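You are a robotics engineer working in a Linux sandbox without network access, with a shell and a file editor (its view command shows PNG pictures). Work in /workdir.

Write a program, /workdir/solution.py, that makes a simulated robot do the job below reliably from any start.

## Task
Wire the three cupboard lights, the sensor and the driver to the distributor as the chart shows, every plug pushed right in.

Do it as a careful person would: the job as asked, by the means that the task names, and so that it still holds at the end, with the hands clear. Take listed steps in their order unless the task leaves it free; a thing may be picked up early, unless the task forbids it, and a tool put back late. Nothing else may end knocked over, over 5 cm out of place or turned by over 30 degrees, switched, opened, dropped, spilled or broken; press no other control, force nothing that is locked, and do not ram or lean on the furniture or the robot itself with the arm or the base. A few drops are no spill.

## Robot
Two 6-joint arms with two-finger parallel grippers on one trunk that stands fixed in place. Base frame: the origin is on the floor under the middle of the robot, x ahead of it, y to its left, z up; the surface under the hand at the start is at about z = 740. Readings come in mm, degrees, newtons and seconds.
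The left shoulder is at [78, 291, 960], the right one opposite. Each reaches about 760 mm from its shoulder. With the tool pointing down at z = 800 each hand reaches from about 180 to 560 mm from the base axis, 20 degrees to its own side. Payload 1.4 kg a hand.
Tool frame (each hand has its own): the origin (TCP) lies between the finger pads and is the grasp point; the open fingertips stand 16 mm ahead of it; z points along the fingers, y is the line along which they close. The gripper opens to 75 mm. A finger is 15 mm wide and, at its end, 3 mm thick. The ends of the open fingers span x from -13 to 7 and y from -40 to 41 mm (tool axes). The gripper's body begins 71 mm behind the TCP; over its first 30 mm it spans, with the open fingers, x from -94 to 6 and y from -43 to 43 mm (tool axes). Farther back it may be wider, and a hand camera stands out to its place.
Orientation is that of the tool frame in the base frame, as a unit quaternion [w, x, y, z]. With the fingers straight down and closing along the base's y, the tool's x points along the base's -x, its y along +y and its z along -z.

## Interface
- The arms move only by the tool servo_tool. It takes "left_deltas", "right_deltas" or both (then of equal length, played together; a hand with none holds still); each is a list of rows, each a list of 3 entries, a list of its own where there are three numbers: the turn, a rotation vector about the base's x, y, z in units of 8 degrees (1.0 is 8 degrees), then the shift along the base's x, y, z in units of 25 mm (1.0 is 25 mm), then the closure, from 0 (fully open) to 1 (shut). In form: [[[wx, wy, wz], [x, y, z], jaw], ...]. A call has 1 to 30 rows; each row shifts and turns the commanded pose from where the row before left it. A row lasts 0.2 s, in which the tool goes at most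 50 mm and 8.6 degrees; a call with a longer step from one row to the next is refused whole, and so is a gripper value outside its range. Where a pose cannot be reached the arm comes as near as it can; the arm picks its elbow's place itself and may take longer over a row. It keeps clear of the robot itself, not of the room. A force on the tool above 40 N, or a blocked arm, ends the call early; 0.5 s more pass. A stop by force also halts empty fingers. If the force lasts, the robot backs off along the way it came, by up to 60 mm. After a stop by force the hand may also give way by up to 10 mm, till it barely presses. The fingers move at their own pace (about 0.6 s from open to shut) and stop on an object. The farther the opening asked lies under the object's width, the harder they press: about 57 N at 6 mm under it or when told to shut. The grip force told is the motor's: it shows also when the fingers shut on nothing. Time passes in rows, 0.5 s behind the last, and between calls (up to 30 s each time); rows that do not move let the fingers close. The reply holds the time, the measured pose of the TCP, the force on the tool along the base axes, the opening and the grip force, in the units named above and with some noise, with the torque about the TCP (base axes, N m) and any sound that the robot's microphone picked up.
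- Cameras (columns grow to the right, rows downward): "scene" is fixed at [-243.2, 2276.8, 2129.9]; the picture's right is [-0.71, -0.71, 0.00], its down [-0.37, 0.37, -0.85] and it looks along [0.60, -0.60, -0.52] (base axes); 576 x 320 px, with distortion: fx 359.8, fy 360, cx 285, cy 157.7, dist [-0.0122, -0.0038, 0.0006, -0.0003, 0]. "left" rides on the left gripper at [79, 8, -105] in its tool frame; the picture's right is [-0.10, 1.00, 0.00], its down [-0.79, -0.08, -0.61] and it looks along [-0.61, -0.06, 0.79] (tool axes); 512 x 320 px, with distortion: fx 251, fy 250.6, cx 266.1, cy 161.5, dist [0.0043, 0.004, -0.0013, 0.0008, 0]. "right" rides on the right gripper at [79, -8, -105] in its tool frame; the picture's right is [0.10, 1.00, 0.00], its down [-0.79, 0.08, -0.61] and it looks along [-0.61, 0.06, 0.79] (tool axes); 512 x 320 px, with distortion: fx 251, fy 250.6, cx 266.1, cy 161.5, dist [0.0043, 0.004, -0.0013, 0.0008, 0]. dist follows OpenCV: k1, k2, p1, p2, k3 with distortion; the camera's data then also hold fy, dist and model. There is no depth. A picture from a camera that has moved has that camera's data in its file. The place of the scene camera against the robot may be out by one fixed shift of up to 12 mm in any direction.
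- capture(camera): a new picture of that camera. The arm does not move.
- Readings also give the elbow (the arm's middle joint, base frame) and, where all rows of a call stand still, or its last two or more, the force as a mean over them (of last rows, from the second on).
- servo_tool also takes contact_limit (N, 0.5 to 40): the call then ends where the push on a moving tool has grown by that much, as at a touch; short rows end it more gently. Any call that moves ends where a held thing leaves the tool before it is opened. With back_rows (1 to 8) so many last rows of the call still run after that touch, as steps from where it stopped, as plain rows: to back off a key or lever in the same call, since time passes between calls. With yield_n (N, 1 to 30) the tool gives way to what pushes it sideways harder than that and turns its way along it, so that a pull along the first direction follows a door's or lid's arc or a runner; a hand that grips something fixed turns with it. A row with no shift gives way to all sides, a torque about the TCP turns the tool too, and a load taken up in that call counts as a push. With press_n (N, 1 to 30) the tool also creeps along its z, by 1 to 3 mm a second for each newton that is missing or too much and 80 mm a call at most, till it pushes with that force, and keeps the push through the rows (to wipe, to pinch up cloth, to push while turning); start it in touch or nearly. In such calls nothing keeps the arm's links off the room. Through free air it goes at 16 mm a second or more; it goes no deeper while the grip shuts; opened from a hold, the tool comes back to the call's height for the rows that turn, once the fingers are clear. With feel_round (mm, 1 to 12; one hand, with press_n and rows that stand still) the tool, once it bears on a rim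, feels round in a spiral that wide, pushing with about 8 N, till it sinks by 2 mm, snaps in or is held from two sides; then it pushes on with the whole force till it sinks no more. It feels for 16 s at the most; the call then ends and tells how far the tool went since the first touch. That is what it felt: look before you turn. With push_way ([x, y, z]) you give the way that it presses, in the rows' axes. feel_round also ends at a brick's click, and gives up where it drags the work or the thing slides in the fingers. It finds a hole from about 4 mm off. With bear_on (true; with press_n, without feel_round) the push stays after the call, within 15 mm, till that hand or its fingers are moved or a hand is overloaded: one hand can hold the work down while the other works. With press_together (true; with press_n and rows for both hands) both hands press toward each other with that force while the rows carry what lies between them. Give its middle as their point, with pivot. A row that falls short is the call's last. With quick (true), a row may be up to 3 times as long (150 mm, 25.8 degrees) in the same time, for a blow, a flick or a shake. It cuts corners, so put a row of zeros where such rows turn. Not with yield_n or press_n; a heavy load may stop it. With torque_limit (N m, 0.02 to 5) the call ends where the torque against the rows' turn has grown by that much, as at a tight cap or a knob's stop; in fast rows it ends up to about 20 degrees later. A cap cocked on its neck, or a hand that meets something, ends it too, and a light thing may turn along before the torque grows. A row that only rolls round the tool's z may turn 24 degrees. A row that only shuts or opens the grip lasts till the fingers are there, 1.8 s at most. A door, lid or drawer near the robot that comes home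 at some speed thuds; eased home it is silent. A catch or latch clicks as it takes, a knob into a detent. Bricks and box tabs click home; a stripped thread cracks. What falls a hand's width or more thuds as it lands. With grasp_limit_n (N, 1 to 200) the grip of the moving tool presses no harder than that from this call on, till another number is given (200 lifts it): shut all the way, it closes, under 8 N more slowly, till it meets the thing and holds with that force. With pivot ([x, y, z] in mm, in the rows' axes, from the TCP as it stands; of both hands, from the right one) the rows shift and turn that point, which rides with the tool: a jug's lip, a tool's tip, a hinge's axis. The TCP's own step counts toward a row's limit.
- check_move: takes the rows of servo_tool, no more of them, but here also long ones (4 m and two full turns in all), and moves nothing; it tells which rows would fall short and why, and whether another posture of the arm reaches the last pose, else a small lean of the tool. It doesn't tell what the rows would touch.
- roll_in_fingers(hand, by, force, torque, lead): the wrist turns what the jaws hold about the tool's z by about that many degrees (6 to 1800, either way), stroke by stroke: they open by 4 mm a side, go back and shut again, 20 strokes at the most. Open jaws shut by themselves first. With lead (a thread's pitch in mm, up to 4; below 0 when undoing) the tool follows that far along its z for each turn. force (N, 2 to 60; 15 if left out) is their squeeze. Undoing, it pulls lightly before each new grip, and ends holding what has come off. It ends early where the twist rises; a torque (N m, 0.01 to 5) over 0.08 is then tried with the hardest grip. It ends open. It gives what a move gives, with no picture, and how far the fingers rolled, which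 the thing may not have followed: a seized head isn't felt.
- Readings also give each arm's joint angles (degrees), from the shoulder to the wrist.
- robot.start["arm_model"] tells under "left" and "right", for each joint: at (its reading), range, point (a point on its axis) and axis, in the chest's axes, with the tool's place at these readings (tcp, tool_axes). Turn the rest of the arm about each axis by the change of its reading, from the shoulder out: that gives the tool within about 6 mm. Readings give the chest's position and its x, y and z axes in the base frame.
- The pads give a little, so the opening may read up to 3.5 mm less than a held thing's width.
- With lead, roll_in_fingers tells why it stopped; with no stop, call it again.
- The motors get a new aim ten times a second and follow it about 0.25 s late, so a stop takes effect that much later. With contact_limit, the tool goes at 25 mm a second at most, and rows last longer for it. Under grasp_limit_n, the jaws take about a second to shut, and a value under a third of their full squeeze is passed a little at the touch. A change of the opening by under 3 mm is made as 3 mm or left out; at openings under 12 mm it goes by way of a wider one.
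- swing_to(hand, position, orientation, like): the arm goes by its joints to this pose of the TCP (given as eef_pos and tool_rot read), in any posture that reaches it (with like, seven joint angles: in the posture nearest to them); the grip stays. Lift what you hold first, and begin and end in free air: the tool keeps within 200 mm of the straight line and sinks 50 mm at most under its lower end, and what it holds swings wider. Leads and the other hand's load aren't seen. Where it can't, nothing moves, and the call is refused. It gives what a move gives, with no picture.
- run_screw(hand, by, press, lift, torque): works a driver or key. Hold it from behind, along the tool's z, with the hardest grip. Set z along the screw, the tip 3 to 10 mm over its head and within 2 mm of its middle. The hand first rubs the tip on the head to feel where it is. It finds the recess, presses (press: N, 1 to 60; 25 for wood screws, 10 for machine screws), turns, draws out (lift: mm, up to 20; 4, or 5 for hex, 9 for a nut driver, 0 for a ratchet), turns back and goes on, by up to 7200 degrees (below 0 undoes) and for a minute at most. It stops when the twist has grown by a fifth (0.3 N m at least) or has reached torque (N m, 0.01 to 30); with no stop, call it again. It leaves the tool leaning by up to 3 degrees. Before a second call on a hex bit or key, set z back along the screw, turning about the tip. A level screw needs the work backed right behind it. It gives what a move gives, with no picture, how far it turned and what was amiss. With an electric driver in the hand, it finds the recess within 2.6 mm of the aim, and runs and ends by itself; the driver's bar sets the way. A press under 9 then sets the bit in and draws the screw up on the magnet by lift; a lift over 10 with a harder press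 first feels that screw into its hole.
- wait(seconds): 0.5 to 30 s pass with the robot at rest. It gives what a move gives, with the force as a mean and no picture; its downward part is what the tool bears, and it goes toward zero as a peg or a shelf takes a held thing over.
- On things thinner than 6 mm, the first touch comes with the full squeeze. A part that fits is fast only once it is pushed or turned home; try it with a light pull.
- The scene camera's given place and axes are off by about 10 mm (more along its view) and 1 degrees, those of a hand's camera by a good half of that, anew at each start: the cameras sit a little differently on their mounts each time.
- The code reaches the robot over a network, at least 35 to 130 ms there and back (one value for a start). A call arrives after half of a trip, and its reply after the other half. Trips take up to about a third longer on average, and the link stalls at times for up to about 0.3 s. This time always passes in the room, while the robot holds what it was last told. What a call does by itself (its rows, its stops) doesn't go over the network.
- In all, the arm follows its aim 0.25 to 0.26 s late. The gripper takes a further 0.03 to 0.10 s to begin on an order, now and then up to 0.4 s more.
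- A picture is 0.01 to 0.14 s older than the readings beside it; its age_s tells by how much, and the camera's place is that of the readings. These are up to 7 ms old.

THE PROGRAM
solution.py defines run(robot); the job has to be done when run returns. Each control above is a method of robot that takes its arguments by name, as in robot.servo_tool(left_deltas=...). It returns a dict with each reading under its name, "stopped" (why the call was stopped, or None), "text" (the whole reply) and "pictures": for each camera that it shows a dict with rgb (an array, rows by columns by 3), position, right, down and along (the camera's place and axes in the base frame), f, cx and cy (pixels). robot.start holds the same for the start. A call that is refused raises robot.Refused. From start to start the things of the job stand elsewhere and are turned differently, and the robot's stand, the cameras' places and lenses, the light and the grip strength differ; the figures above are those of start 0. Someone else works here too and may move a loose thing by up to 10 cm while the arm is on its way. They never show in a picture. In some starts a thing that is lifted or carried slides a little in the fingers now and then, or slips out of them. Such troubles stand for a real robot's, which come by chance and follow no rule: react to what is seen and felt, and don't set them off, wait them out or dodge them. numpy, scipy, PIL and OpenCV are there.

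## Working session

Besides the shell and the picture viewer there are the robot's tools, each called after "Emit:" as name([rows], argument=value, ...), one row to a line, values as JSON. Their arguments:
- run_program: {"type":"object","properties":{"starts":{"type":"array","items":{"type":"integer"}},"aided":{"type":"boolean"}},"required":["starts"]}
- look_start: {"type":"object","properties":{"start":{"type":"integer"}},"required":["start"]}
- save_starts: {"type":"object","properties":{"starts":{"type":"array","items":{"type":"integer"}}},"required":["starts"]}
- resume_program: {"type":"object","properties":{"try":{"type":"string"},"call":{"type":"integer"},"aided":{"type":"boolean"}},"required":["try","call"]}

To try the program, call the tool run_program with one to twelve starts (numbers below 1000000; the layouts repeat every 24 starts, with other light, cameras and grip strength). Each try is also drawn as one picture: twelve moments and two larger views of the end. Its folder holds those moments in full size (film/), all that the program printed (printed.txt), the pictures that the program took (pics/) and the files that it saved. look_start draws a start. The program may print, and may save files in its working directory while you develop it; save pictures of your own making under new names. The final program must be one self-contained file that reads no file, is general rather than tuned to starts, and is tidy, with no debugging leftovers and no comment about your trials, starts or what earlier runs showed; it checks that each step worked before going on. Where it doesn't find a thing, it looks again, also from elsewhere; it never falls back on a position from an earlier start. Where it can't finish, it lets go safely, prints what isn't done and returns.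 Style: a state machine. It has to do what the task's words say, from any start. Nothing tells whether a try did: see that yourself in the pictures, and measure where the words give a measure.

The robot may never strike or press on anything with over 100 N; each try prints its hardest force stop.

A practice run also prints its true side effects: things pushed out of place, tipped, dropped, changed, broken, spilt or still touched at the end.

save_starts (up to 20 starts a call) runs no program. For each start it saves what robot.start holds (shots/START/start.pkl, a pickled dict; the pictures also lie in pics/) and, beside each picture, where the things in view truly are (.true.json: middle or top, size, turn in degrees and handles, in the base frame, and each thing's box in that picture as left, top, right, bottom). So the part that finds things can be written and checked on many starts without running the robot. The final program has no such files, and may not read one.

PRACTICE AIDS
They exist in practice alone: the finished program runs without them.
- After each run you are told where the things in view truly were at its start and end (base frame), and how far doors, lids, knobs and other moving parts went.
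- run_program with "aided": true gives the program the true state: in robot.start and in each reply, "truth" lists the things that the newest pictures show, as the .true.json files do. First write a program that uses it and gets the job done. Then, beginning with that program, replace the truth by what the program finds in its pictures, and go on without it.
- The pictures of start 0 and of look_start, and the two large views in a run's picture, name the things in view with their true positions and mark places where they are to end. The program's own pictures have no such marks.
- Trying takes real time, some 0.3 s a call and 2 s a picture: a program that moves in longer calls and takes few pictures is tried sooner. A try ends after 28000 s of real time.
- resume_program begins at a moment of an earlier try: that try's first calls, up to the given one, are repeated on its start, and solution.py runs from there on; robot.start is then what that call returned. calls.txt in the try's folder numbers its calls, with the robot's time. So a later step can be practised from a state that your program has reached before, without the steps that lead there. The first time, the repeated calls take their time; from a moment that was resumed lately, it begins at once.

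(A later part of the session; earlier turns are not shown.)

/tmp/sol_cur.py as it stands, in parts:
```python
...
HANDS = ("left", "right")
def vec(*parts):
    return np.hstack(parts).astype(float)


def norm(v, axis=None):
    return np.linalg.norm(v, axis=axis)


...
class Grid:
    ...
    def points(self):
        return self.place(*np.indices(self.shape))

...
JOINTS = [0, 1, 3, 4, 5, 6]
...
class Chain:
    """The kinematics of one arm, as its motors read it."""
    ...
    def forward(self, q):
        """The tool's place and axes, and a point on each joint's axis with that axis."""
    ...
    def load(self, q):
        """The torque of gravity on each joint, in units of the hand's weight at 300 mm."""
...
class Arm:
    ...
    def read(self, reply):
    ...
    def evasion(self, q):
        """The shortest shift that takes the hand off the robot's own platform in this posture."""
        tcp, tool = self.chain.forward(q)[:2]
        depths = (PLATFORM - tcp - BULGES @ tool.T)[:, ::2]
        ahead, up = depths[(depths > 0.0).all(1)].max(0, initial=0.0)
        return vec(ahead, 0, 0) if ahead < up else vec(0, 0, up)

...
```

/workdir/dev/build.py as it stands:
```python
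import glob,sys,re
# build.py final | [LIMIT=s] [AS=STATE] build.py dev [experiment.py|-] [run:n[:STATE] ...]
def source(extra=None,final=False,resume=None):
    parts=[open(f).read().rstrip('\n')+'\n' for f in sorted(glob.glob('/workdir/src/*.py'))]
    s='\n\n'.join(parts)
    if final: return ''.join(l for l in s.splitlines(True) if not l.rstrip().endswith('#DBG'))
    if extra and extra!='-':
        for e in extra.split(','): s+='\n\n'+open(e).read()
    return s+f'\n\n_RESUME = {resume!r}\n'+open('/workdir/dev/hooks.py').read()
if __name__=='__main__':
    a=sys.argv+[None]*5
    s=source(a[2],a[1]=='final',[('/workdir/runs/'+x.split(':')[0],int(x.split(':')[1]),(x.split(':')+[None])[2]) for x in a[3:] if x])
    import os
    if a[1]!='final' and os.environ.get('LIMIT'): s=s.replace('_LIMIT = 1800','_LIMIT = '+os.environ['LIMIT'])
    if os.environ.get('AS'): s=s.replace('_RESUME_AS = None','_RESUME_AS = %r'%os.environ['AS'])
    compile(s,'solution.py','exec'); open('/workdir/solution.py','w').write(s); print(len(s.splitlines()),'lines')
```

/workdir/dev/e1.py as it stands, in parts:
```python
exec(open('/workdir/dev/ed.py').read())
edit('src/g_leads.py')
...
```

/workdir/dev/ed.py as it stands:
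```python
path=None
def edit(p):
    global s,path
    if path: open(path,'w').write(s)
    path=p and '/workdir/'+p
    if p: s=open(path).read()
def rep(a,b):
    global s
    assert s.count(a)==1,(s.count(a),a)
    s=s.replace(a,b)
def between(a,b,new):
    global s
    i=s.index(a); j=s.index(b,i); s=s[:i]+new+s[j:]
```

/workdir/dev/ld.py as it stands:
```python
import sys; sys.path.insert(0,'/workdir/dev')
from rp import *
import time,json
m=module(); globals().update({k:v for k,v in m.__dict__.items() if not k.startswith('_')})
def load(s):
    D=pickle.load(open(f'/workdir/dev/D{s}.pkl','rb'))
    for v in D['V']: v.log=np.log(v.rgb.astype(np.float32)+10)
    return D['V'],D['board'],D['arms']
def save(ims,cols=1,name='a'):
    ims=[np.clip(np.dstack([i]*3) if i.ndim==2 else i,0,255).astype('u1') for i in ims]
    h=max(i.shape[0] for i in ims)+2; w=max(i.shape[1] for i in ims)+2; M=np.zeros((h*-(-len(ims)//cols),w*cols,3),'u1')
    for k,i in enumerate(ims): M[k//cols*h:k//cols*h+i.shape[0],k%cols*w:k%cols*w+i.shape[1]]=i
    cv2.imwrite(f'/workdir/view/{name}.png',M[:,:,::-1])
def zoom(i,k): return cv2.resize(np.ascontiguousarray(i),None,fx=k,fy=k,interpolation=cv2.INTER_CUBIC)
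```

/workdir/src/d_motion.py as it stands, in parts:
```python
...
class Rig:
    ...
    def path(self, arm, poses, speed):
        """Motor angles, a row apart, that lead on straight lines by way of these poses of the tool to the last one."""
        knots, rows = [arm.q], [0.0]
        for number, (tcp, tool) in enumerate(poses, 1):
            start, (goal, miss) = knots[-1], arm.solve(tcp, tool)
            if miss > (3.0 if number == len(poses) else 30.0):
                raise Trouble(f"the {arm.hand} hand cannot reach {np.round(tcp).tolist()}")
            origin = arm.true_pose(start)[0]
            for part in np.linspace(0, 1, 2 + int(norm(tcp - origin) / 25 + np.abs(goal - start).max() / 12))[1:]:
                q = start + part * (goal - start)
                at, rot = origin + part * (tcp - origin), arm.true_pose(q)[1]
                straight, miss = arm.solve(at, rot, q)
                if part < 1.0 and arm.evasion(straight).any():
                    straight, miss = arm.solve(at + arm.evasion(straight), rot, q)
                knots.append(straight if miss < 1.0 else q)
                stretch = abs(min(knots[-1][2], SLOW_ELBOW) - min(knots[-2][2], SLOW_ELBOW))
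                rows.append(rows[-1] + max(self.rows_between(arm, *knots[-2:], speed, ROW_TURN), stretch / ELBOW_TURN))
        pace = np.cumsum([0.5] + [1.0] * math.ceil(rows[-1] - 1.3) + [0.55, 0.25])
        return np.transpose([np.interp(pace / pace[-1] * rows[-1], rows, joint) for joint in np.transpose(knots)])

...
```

```bash
cd /workdir; cat runs/039_*/printed.txt runs/041_*/printed.txt runs/033_*/printed.txt | sed 's/\[[^]]*\]//' | sort | uniq -c | sort -rn; grep -B6 "a lead holds" runs/04[01]_*/log.txt | grep -v settle | cut -c1-170 | head -60
```

```text
     34 Could not choose the next plug: no hand can take the white plug.
     31 Done: all nine plugs are in.
     19 Could not pick up the plug: something lies under the fingers.
     11 Could not plug it in: the plug does not go home.
     11 Could not look closely at the plug: the white plug is not where it was.
      8 Could not bring the plug out by its cable: the fingers did not close on the cable.
      3 Could not see how the plug sits in the fingers: it hangs askew in the fingers.
      3 Could not pick up the plug: the fingers did not close on the plug alone.
      2 Could not let go and get clear: a lead holds the right hand back.
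      1 Not done: these plugs are not right in: white, white, black, black, red.
      1 Could not pick up the plug: the plug has slipped out.
      1 Could not look closely at the plug: the red plug is not where it was.
      1 Could not let go and get clear: a lead holds the left hand back.
      1 Could not find the loose plugs: the left arm was stopped: stopped in row 10 (left hand): the force on the tool passed its limit at 47 N (the readings are from after the stop); the commanded pose is now the measured one.
      1 Could not choose the next plug: no hand can take the black plug.
      1 Could not bring the plug out by its cable: a lead holds the left hand back.
runs/040_start347/log.txt-[623 1165s]   pull 0.0 [-4.91  2.73  3.2 ] [ 1.1 -1.5 -1.2]
runs/040_start347/log.txt-[624 1167s]   pull 5.0 [-50.42  -5.23  -3.18] [-0.7  0.  -0.4]
runs/040_start347/log.txt-[624 1167s] TROUBLE INSERT the plug does not go home
runs/040_start347/log.txt-[624 1167s] == RECOVER
runs/040_start347/log.txt-[626 1176s]    halt 10 12 [-0.1 -0.3  1.1]
runs/040_start347/log.txt-[627 1176s]    halt 10 12 [-0.1  0.1  1.4]
runs/040_start347/log.txt:[628 1177s] TROUBLE RECOVER a lead holds the right hand back
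--
runs/040_start347/log.txt-[742 1379s]   pull 5.0 [-53.25  -5.46  -5.29] [-2.4  1.  -0.1]
runs/040_start347/log.txt-[742 1379s] == GAUGE
runs/040_start347/log.txt-[746 1386s] in hand 0.0 0.35 0.5 0.86 12.0 | -9.87139229919441 0.0 14.246860972777505 -0.8985098527828822 -0.0 0.43895335111157724 0.0 1.0 0.0 -
runs/040_start347/log.txt-[746 1386s] == INSERT
runs/040_start347/log.txt-[747 1388s]    halt 4 10 [ 2.4 -0.8  0.1]
runs/040_start347/log.txt-[748 1389s]    halt 4 10 [2.2 0.3 0.5]
runs/040_start347/log.txt:[749 1390s] TROUBLE INSERT a lead holds the right hand back
runs/040_start347/log.txt-[749 1390s] == RECOVER
runs/040_start347/log.txt-[751 1400s]    halt 11 13 [ 0.3 -0.1  0.9]
runs/040_start347/log.txt-[752 1400s]    halt 11 13 [ 0.1 -0.9  1.5]
runs/040_start347/log.txt:[753 1401s] TROUBLE RECOVER a lead holds the right hand back
--
runs/040_start347/log.txt-[865 1593s]   eased [ 9.22 -0.83 -7.62] [-1.6  1.8 -1.6] 12.0 
runs/040_start347/log.txt-[866 1595s]   pull 0.0 [-11.29   0.24   4.86] [ 1.3 -1.3 -1.3]
runs/040_start347/log.txt-[866 1595s] TROUBLE INSERT the plug does not go home
runs/040_start347/log.txt-[866 1595s] == RECOVER
runs/040_start347/log.txt-[868 1602s]    halt 4 7 [ 1.6 -1.5 -1.3]
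runs/040_start347/log.txt-[869 1602s]    halt 4 7 [ 1.4 -2.  -1.2]
runs/040_start347/log.txt:[870 1603s] TROUBLE RECOVER a lead holds the right hand back
--
runs/040_start347/log.txt-[1216 2225s] shut [ 1.41 -0.68  1.46] [ 0.12 -0.18 -0.35] 2.0 [-1.1 -1.2  2.5]
runs/040_start347/log.txt-[1217 2230s]   stopped: stopped in row 14 (right hand): the force on the tool changed by as much as was asked; the commanded pose now 
runs/040_start347/log.txt-[1217 2230s]    halt 4 20 [-1.8 -0.9 -0.5]
runs/040_start347/log.txt-[1218 2238s]   stopped: stopped in row 16 (right hand): the force on the tool changed by as much as was asked; the commanded pose now 
runs/040_start347/log.txt-[1218 2238s]    halt 4 20 [-1.3  0.4 -0.4]
runs/040_start347/log.txt:[1219 2243s] TROUBLE TUG a lead holds the right hand back
--
runs/041_start371/log.txt-[395 758s]   pull 0.0 [-2.69  0.68  0.92] [ 2.3 -2.4 -0.2]
runs/041_start371/log.txt-[396 760s]   pull 5.0 [-50.45  -3.62  -9.56] [-1.6  1.   0. ]
runs/041_start371/log.txt-[396 760s] TROUBLE INSERT the plug does not go home
runs/041_start371/log.txt-[396 760s] == RECOVER
runs/041_start371/log.txt-[398 769s]    halt 10 12 [-0.8 -0.3  2.1]
runs/041_start371/log.txt-[399 770s]    halt 10 12 [-1.  -0.2  1.5]
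runs/041_start371/log.txt:[400 771s] TROUBLE RECOVER a lead holds the right hand back
--
runs/041_start371/log.txt-[466 882s]   pull 0.0 [-7.61  0.43  3.53] [ 1.3 -1.6 -1.2]
runs/041_start371/log.txt-[467 884s]   pull 5.0 [-50.98  -5.46  -6.24] [-1.5  0.7  0.4]
runs/041_start371/log.txt-[467 884s] TROUBLE INSERT the plug does not go home
runs/041_start371/log.txt-[467 884s] == RECOVER
runs/041_start371/log.txt-[469 892s]    halt 10 12 [ 0.3 -0.3  1.5]
runs/041_start371/log.txt-[470 893s]    halt 10 12 [-0.4 -0.2  1.3]
runs/041_start371/log.txt:[471 900s] TROUBLE RECOVER a lead holds the right hand back
```

```bash
cd /workdir && python3 - <<'E'
import pickle,numpy as np
s,c=pickle.load(open('runs/041_start371/calls.pkl','rb'))
for k in (395,396,397,398,399):
    n,kw,r=c[k]; print(k+1,n,{a:(len(b) if isinstance(b,list) else b) for a,b in kw.items()}, r['right_eef_pos'], r['right_joint angles'], r['stopped'], '|', r['text'][:420].replace('\n',' '))
s,c=pickle.load(open('runs/040_start347/calls.pkl','rb'))
for k in (746,747):
    n,kw,r=c[k]; print(k+1,n,{a:(len(b) if isinstance(b,list) else b) for a,b in kw.items()}, r['right_eef_pos'], r['right_joint angles'], r['stopped'], '|', r['text'][:420].replace('\n',' '))
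E
```

```text
396 servo_tool {'right_deltas': 8} [287.3, -432.8, 779.9] [-31.7, 19.0, 0.0, 132.1, 22.0, 91.3, 13.4] None | t: 760.4 left_eef_pos: [226.4, 433.1, 999.7] left_tool_rot: [-0.017, -0.262, 0.965, 0.012] left_ft_force: [-0.4, 0.7, 0.0] left_ft_torque: [-0.03, -0.01, -0.01] left_finger_gap: 22.1 left_grasp_force: 0.0 left_joint angles: [-36.0, -2.1, 0.0, 102.5, 80.9, 92.0, -5.5] left_elbow: [68.2, 306.1, 1224.0] right_eef_pos: [287.3, -432.8, 779.9] right_tool_rot: [0.057, 0.383, 0.922, -0.021] right_ft_force: [-1.6, 1.0, 0.0] r
397 servo_tool {'right_deltas': 3} [288.0, -431.6, 781.3] [-31.3, 19.0, 0.0, 131.7, 22.6, 91.4, 13.4] None | t: 761.6 left_eef_pos: [226.4, 433.0, 999.7] left_tool_rot: [-0.017, -0.262, 0.965, 0.012] left_ft_force: [0.2, 0.0, 0.5] left_ft_torque: [0.01, -0.01, 0.01] left_finger_gap: 22.1 left_grasp_force: 0.0 left_joint angles: [-36.0, -2.1, 0.0, 102.5, 80.9, 92.0, -5.5] left_elbow: [68.2, 306.1, 1224.0] right_eef_pos: [288.0, -431.6, 781.3] right_tool_rot: [0.055, 0.38, 0.923, -0.021] right_ft_force: [1.0, -0.7, -1.5] righ
398 servo_tool {'right_deltas': 12, 'contact_limit': 14.0} [283.5, -331.8, 787.0] [-4.2, -1.3, 0.0, 157.1, 2.9, 104.5, 38.2] None | t: 769.0 left_eef_pos: [226.4, 433.1, 999.7] left_tool_rot: [-0.017, -0.262, 0.965, 0.012] left_ft_force: [0.4, -0.1, -0.1] left_ft_torque: [0.02, -0.01, 0.02] left_finger_gap: 22.1 left_grasp_force: 0.0 left_joint angles: [-36.0, -2.1, 0.0, 102.5, 80.9, 92.0, -5.5] left_elbow: [68.2, 306.1, 1224.0] right_eef_pos: [283.5, -331.8, 787.0] right_tool_rot: [0.212, 0.375, 0.9, -0.065] right_ft_force: [-0.8, -0.3, 2.1] rig
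399 servo_tool {'right_deltas': 2, 'contact_limit': 14.0} [283.4, -331.8, 787.0] [-4.2, -1.3, 0.0, 157.1, 2.9, 104.5, 38.2] None | t: 769.8 left_eef_pos: [226.4, 433.1, 999.7] left_tool_rot: [-0.017, -0.262, 0.965, 0.012] left_ft_force: [0.4, 0.1, -0.7] left_ft_torque: [-0.01, 0.02, -0.05] left_finger_gap: 22.1 left_grasp_force: 0.0 left_joint angles: [-36.0, -2.1, 0.0, 102.5, 80.9, 92.0, -5.5] left_elbow: [68.2, 306.1, 1224.0] right_eef_pos: [283.4, -331.8, 787.0] right_tool_rot: [0.211, 0.375, 0.9, -0.064] right_ft_force: [-1.0, -0.2, 1.5] rig
400 servo_tool {'right_deltas': 11, 'contact_limit': 14.0} [283.3, -331.8, 787.0] [-4.2, -1.3, 0.0, 157.1, 2.9, 104.5, 38.2] None | t: 770.6 left_eef_pos: [226.4, 433.1, 999.7] left_tool_rot: [-0.017, -0.262, 0.965, 0.012] left_ft_force: [0.2, -0.5, -0.4] left_ft_torque: [-0.01, 0.0, 0.01] left_finger_gap: 22.1 left_grasp_force: 0.0 left_joint angles: [-36.0, -2.1, 0.0, 102.5, 80.9, 92.0, -5.5] left_elbow: [68.2, 306.1, 1224.0] right_eef_pos: [283.3, -331.8, 787.0] right_tool_rot: [0.211, 0.375, 0.9, -0.064] right_ft_force: [-0.3, 0.9, 1.9] right
747 servo_tool {'right_deltas': 10, 'contact_limit': 14.0} [270.4, -439.1, 811.4] [-32.6, -5.5, 0.0, 155.3, 0.4, 94.4, 12.2] None | t: 1388.4 left_eef_pos: [224.9, 434.5, 1000.4] left_tool_rot: [-0.019, -0.267, 0.963, 0.014] left_ft_force: [-0.5, -1.3, -0.7] left_ft_torque: [0.01, -0.04, 0.04] left_finger_gap: 22.0 left_grasp_force: 0.1 left_joint angles: [-36.3, -2.0, 0.0, 102.3, 81.2, 92.2, -5.4] left_elbow: [69.3, 306.0, 1224.0] right_eef_pos: [270.4, -439.1, 811.4] right_tool_rot: [0.246, 0.377, 0.889, -0.082] right_ft_force: [2.4, -0.8, 0.1]
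748 servo_tool {'right_deltas': 6, 'contact_limit': 14.0} [270.3, -439.1, 811.3] [-32.6, -5.5, 0.0, 155.3, 0.4, 94.5, 12.2] None | t: 1389.2 left_eef_pos: [224.9, 434.5, 1000.4] left_tool_rot: [-0.019, -0.267, 0.963, 0.014] left_ft_force: [-0.9, -2.1, -1.5] left_ft_torque: [0.02, -0.02, 0.05] left_finger_gap: 22.0 left_grasp_force: 0.1 left_joint angles: [-36.3, -2.0, 0.0, 102.3, 81.2, 92.2, -5.4] left_elbow: [69.3, 306.0, 1224.0] right_eef_pos: [270.3, -439.1, 811.3] right_tool_rot: [0.246, 0.377, 0.889, -0.082] right_ft_force: [2.2, 0.3, 0.5] 
```

```bash
cd /workdir && python3 - <<'E'
import pickle,numpy as np,glob,re,collections
s,c=pickle.load(open('runs/041_start371/calls.pkl','rb'))
print(s['arm_model']['right']['range'])
print(c[397][2]['text'][-500:])
for d in sorted(glob.glob('runs/04[01]_*')+glob.glob('runs/03[23]_*')):
    s,c=pickle.load(open(d+'/calls.pkl','rb'))
    for k,(n,kw,r) in enumerate(c):
        if not isinstance(r,str) and 'out of reach' in r.get('text',''):
            h='left' if 'left_deltas' in kw else 'right'
            print(d[-8:],k+1,h,r[h+'_eef_pos'],r[h+'_joint angles'])
E
```

```text
[[-148.0, 173.0], [-88.0, 118.0], [0.0, 0.0], [2.0, 175.0], [-88.0, 88.0], [2.0, 178.0], [-118.0, 118.0]]
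ght_ft_torque: [0.02, 0.02, -0.01]
right_finger_gap: 12.2
right_grasp_force: 53.3
right_joint angles: [-4.2, -1.3, 0.0, 157.1, 2.9, 104.5, 38.2]
right_elbow: [74.2, -301.0, 1223.9]
right hand out of reach, approached as far as the arm can: row 11 (row 11: the arm would meet the robot's body; short by 5.0 mm and 0.0 degrees)
right joints allow a turn about the tool's z of: [80.0, 0.0]
chest position: [0.0, 0.2, 959.9]
chest axes: [[1.0, 0.0, 0.0], [0.0, 1.0, 0.0], [0.0, 0.0, 1.0]]
stops so far: 1
start203 579 left [178.2, -288.9, 844.3] [76.3, 57.5, 0.0, 55.5, 30.5, 77.2, -16.2]
start203 627 left [177.0, -295.3, 845.2] [76.4, 59.3, 0.0, 52.1, 31.9, 76.2, -17.6]
start224 510 left [321.0, 72.4, 802.9] [44.8, 17.3, 0.0, 130.1, 9.7, 107.9, 43.7]
start224 511 left [320.6, 73.1, 802.5] [44.7, 17.3, 0.0, 130.1, 9.8, 108.0, 43.5]
start229 627 left [462.1, 111.5, 778.4] [27.7, 40.9, 0.0, 96.9, 22.7, 103.1, 23.7]
start239 713 left [459.8, 170.7, 780.2] [19.3, 35.3, 0.0, 106.6, 16.5, 98.1, 17.5]
start347 626 right [280.9, -336.2, 789.8] [-4.9, -2.4, 0.0, 157.1, 4.1, 105.3, 39.3]
start347 627 right [281.4, -336.5, 788.9] [-4.9, -2.1, 0.0, 157.2, 3.7, 105.3, 39.3]
start347 628 right [281.3, -336.4, 788.9] [-4.9, -2.1, 0.0, 157.2, 3.7, 105.3, 39.3]
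start347 747 right [270.4, -439.1, 811.4] [-32.6, -5.5, 0.0, 155.3, 0.4, 94.4, 12.2]
start347 748 right [270.3, -439.1, 811.3] [-32.6, -5.5, 0.0, 155.3, 0.4, 94.5, 12.2]
start347 749 right [270.3, -439.1, 811.3] [-32.6, -5.6, 0.0, 155.3, 0.4, 94.5, 12.2]
start347 751 right [282.2, -334.3, 789.0] [-4.1, -2.1, 0.0, 157.3, 3.4, 105.7, 39.5]
start347 752 right [282.2, -334.3, 788.9] [-4.1, -2.1, 0.0, 157.3, 3.4, 105.7, 39.6]
start347 753 right [282.1, -334.3, 788.9] [-4.1, -2.1, 0.0, 157.3, 3.4, 105.7, 39.6]
start347 868 right [280.3, -389.9, 794.7] [-19.6, -2.5, 0.0, 156.6, 0.3, 99.9, 24.8]
start347 869 right [280.1, -389.8, 794.6] [-19.6, -2.5, 0.0, 156.6, 0.3, 99.9, 24.8]
start347 870 right [280.1, -389.8, 794.6] [-19.6, -2.5, 0.0, 156.6, 0.3, 99.9, 24.8]
start371 398 right [283.5, -331.8, 787.0] [-4.2, -1.3, 0.0, 157.1, 2.9, 104.5, 38.2]
start371 399 right [283.4, -331.8, 787.0] [-4.2, -1.3, 0.0, 157.1, 2.9, 104.5, 38.2]
start371 400 right [283.3, -331.8, 787.0] [-4.2, -1.3, 0.0, 157.1, 2.9, 104.5, 38.2]
start371 469 right [283.8, -335.5, 786.6] [-4.8, -1.2, 0.0, 157.3, 2.2, 105.0, 38.2]
start371 470 right [283.7, -335.5, 786.6] [-4.8, -1.2, 0.0, 157.3, 2.2, 105.0, 38.2]
```

```bash
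cd /workdir && python3 - <<'E'
import pickle,numpy as np,glob,re,collections
P=[]
for d in sorted(glob.glob('runs/04[01]_*')+glob.glob('runs/03[23]_*')):
    s,c=pickle.load(open(d+'/calls.pkl','rb'))
    for k,(n,kw,r) in enumerate(c):
        if not isinstance(r,str) and n=='servo_tool':
            h='left' if 'left_deltas' in kw else 'right'; q=r[h+'_joint angles']
            if q[3]>148: P.append((q[3],q[4],q[1],r[h+'_eef_pos'][2],'out of reach' in r['text'],d[-3:],k+1))
            if 'out of reach' in r['text'] and d[-3:] in ('224','229','239'): print(d[-3:],k+1,r['text'][r['text'].index('out of reach'):][:170].split('\n')[0])
print(len(P))
for lo in range(148,164,2):
    a=[p for p in P if lo<=p[0]<lo+2 and not p[4]]
    if a: print(lo,len(a),'wrist',min(p[1] for p in a),max(p[1] for p in a),'sh',min(p[2] for p in a),max(p[2] for p in a),collections.Counter(p[5] for p in a).most_common(4))
E
cat dev/t14.py | head -30
```

```text
224 510 out of reach, approached as far as the arm can: row 10 (row 10: the arm would meet the robot's body; short by 8.0 mm and 0.0 degrees)
224 511 out of reach, approached as far as the arm can: row 4 (row 4: the arm would meet the robot's body; short by 4.0 mm and 0.0 degrees)
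229 627 out of reach, approached as far as the arm can: row 1 (row 1: the arm can't take that pose from this posture; short by 0.0 mm and 3.0 degrees)
239 713 out of reach, approached as far as the arm can: row 1 (row 1: the arm can't take that pose from this posture; short by 0.0 mm and 3.0 degrees)
240
148 68 wrist -27.7 34.2 sh -8.8 17.9 [('347', 12), ('299', 11), ('232', 5), ('419', 5)]
150 63 wrist -10.7 24.9 sh -10.0 17.7 [('227', 12), ('323', 9), ('275', 7), ('347', 6)]
152 27 wrist -10.0 23.1 sh -13.6 14.7 [('203', 5), ('443', 4), ('211', 3), ('216', 3)]
154 26 wrist -28.9 16.4 sh -12.7 17.1 [('299', 9), ('347', 9), ('371', 5), ('211', 2)]
156 18 wrist -7.7 4.4 sh -2.4 9.7 [('347', 17), ('371', 1)]
158 14 wrist -3.1 6.9 sh -1.7 6.6 [('371', 9), ('395', 3), ('347', 2)]
160 7 wrist -28.3 -6.9 sh 7.5 12.1 [('395', 5), ('299', 2)]
exec(open('/workdir/dev/lr.py').read())
np.set_printoptions(precision=0, suppress=True, linewidth=200)
out = pickle.load(open("runs/018_start49/cm.pkl", "rb"))
for h, y, heading, tilt, z, text in out:
    mm = re.search(r"\(row (\d+): ([^;]*); short by ([\d.]+)", text)
    if not mm: print(y, heading, tilt, z, "ok"); continue
    row, why, short = int(mm[1]), mm[2], float(mm[3])
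    if "body" not in why or row < 3: print(y, heading, tilt, z, row, why[-22:]); continue
    x = 400 - 7 * (row - 2) + short; tool = tool_axes(heading, tilt); tcp = vec(x, y, z)
    print(y, heading, tilt, z, "BODY x", round(x), "cam", tcp + tool @ [79, 8, -105], "back", tcp + tool @ [0, 0, -140])
```

```bash
cd /workdir && cat > dev/t61.py <<'E'
exec(open('/workdir/dev/lr.py').read())
import glob
rows=[]
for d in sorted(glob.glob('runs/04[01]_*')+glob.glob('runs/03[23]_*')):
    s,c=pickle.load(open(d+'/calls.pkl','rb')); ch={h:Chain(s,h) for h in HANDS}
    for k,(n,kw,r) in enumerate(c):
        if not isinstance(r,str) and n=='servo_tool':
            h='left' if 'left_deltas' in kw else 'right'; q=vec(r[h+'_joint angles'])[JOINTS]
            bad="meet the robot" in r['text']
            if q[2]>146 or bad:
                tcp,tool,P,A=ch[h].forward(q); cam=tcp+tool@[79,0,-105]; back=tcp+tool@[-80,0,-100]
                rows.append((bad,d[-3:],k+1,q,cam,P[5],P[3],norm(cam-P[1]),norm(P[5]-P[1]),norm(P[3]-P[1]),cam-P[0]))
print(ch['right'].points.round())
for r in rows:
    if r[0] and r[1] not in('203',): print(r[1],r[2],r[3].round(),'cam',r[4].round(),'w',r[5].round(),r[6].round(),np.round(r[7:10]))
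ok=[r for r in rows if not r[0]]
for j in (7,8,9):
    print(j,[(r[1],r[2],round(r[j])) for r in sorted(ok,key=lambda r:r[j])[:14]])
E
python3 dev/t61.py
```

```text
[[  60. -300.  919.]
 [  79. -307.  960.]
 [ 128. -327. 1219.]
 [ 363. -420. 1222.]
 [ 400. -435. 1149.]
 [ 363. -420. 1113.]]
224 510 [ 45.  17. 130.  10. 108.  44.] cam [202.  72. 857.] w [297.  80. 939.] [ 260.  102. 1038.] [269. 304. 272.]
224 511 [ 45.  17. 130.  10. 108.  44.] cam [202.  73. 857.] w [297.  81. 939.] [ 260.  102. 1038.] [268. 304. 272.]
347 626 [ -5.  -2. 157.   4. 105.  39.] cam [ 199. -253.  850.] w [ 265. -327.  927.] [ 227. -314. 1028.] [169. 190. 163.]
347 627 [ -5.  -2. 157.   4. 105.  39.] cam [ 199. -253.  849.] w [ 265. -327.  926.] [ 227. -314. 1027.] [170. 190. 162.]
347 628 [ -5.  -2. 157.   4. 105.  39.] cam [ 199. -253.  849.] w [ 265. -327.  926.] [ 227. -314. 1027.] [170. 190. 162.]
347 747 [-33.  -6. 155.   0.  94.  12.] cam [ 184. -354.  863.] w [ 247. -423.  947.] [ 203. -392. 1041.] [151. 205. 170.]
347 748 [-33.  -6. 155.   0.  94.  12.] cam [ 184. -354.  862.] w [ 247. -423.  947.] [ 203. -392. 1041.] [151. 205. 170.]
347 749 [-33.  -6. 155.   0.  94.  12.] cam [ 184. -354.  863.] w [ 247. -423.  947.] [ 203. -392. 1042.] [151. 205. 170.]
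347 751 [ -4.  -2. 157.   3. 106.  40.] cam [ 199. -251.  848.] w [ 266. -324.  926.] [ 227. -312. 1027.] [171. 190. 162.]
347 752 [ -4.  -2. 157.   3. 106.  40.] cam [ 199. -251.  848.] w [ 266. -324.  926.] [ 227. -312. 1027.] [171. 190. 162.]
347 753 [ -4.  -2. 157.   3. 106.  40.] cam [ 199. -251.  848.] w [ 266. -324.  926.] [ 227. -312. 1027.] [171. 190. 162.]
347 868 [-20.  -2. 157.   0. 100.  25.] cam [ 197. -306.  852.] w [ 262. -378.  932.] [ 220. -357. 1030.] [160. 199. 165.]
347 869 [-20.  -2. 157.   0. 100.  25.] cam [ 197. -306.  852.] w [ 262. -378.  932.] [ 220. -357. 1030.] [160. 199. 165.]
347 870 [-20.  -2. 157.   0. 100.  25.] cam [ 197. -306.  852.] w [ 262. -378.  932.] [ 220. -357. 1030.] [160. 199. 165.]
371 398 [ -4.  -1. 157.   3. 104.  38.] cam [ 198. -252.  848.] w [ 267. -324.  924.] [ 229. -312. 1025.] [170. 192. 163.]
371 399 [ -4.  -1. 157.   3. 104.  38.] cam [ 198. -252.  848.] w [ 267. -324.  924.] [ 229. -312. 1025.] [170. 192. 163.]
371 400 [ -4.  -1. 157.   3. 104.  38.] cam [ 198. -252.  848.] w [ 267. -324.  924.] [ 229. -312. 1025.] [170. 192. 163.]
371 469 [ -5.  -1. 157.   2. 105.  38.] cam [ 200. -254.  846.] w [ 267. -326.  924.] [ 228. -314. 1024.] [172. 192. 162.]
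371 470 [ -5.  -1. 157.   2. 105.  38.] cam [ 200. -254.  846.] w [ 267. -326.  924.] [ 228. -314. 1024.] [172. 192. 162.]
7 [('323', 23, 134), ('347', 23, 137), ('419', 23, 138), ('227', 23, 139), ('275', 23, 140), ('203', 23, 143), ('443', 23, 146), ('299', 23, 146), ('299', 24, 147), ('371', 23, 150), ('347', 750, 151), ('395', 23, 153), ('347', 892, 156), ('395', 24, 156)]
8 [('443', 314, 172), ('371', 351, 176), ('371', 423, 178), ('443', 341, 179), ('395', 559, 179), ('203', 420, 180), ('443', 319, 181), ('371', 352, 181), ('371', 432, 181), ('371', 357, 181), ('203', 413, 181), ('203', 416, 182), ('347', 782, 182), ('203', 415, 182)]
9 [('299', 1045, 146), ('299', 1044, 146), ('395', 566, 147), ('395', 567, 147), ('395', 565, 147), ('395', 563, 147), ('395', 564, 147), ('371', 430, 151), ('371', 431, 151), ('395', 562, 151), ('395', 561, 152), ('395', 560, 154), ('371', 426, 155), ('371', 425, 155)]
```

```bash
cd /workdir && python3 - <<'E'
exec(open('/workdir/dev/ed.py').read())
edit('src/d_motion.py')
rep("if part < 1.0 and arm.evasion(straight).any():","if arm.evasion(straight).any():")
edit(None)
E
LIMIT=2600 python3 dev/build.py dev
```

```text
2474 lines
```

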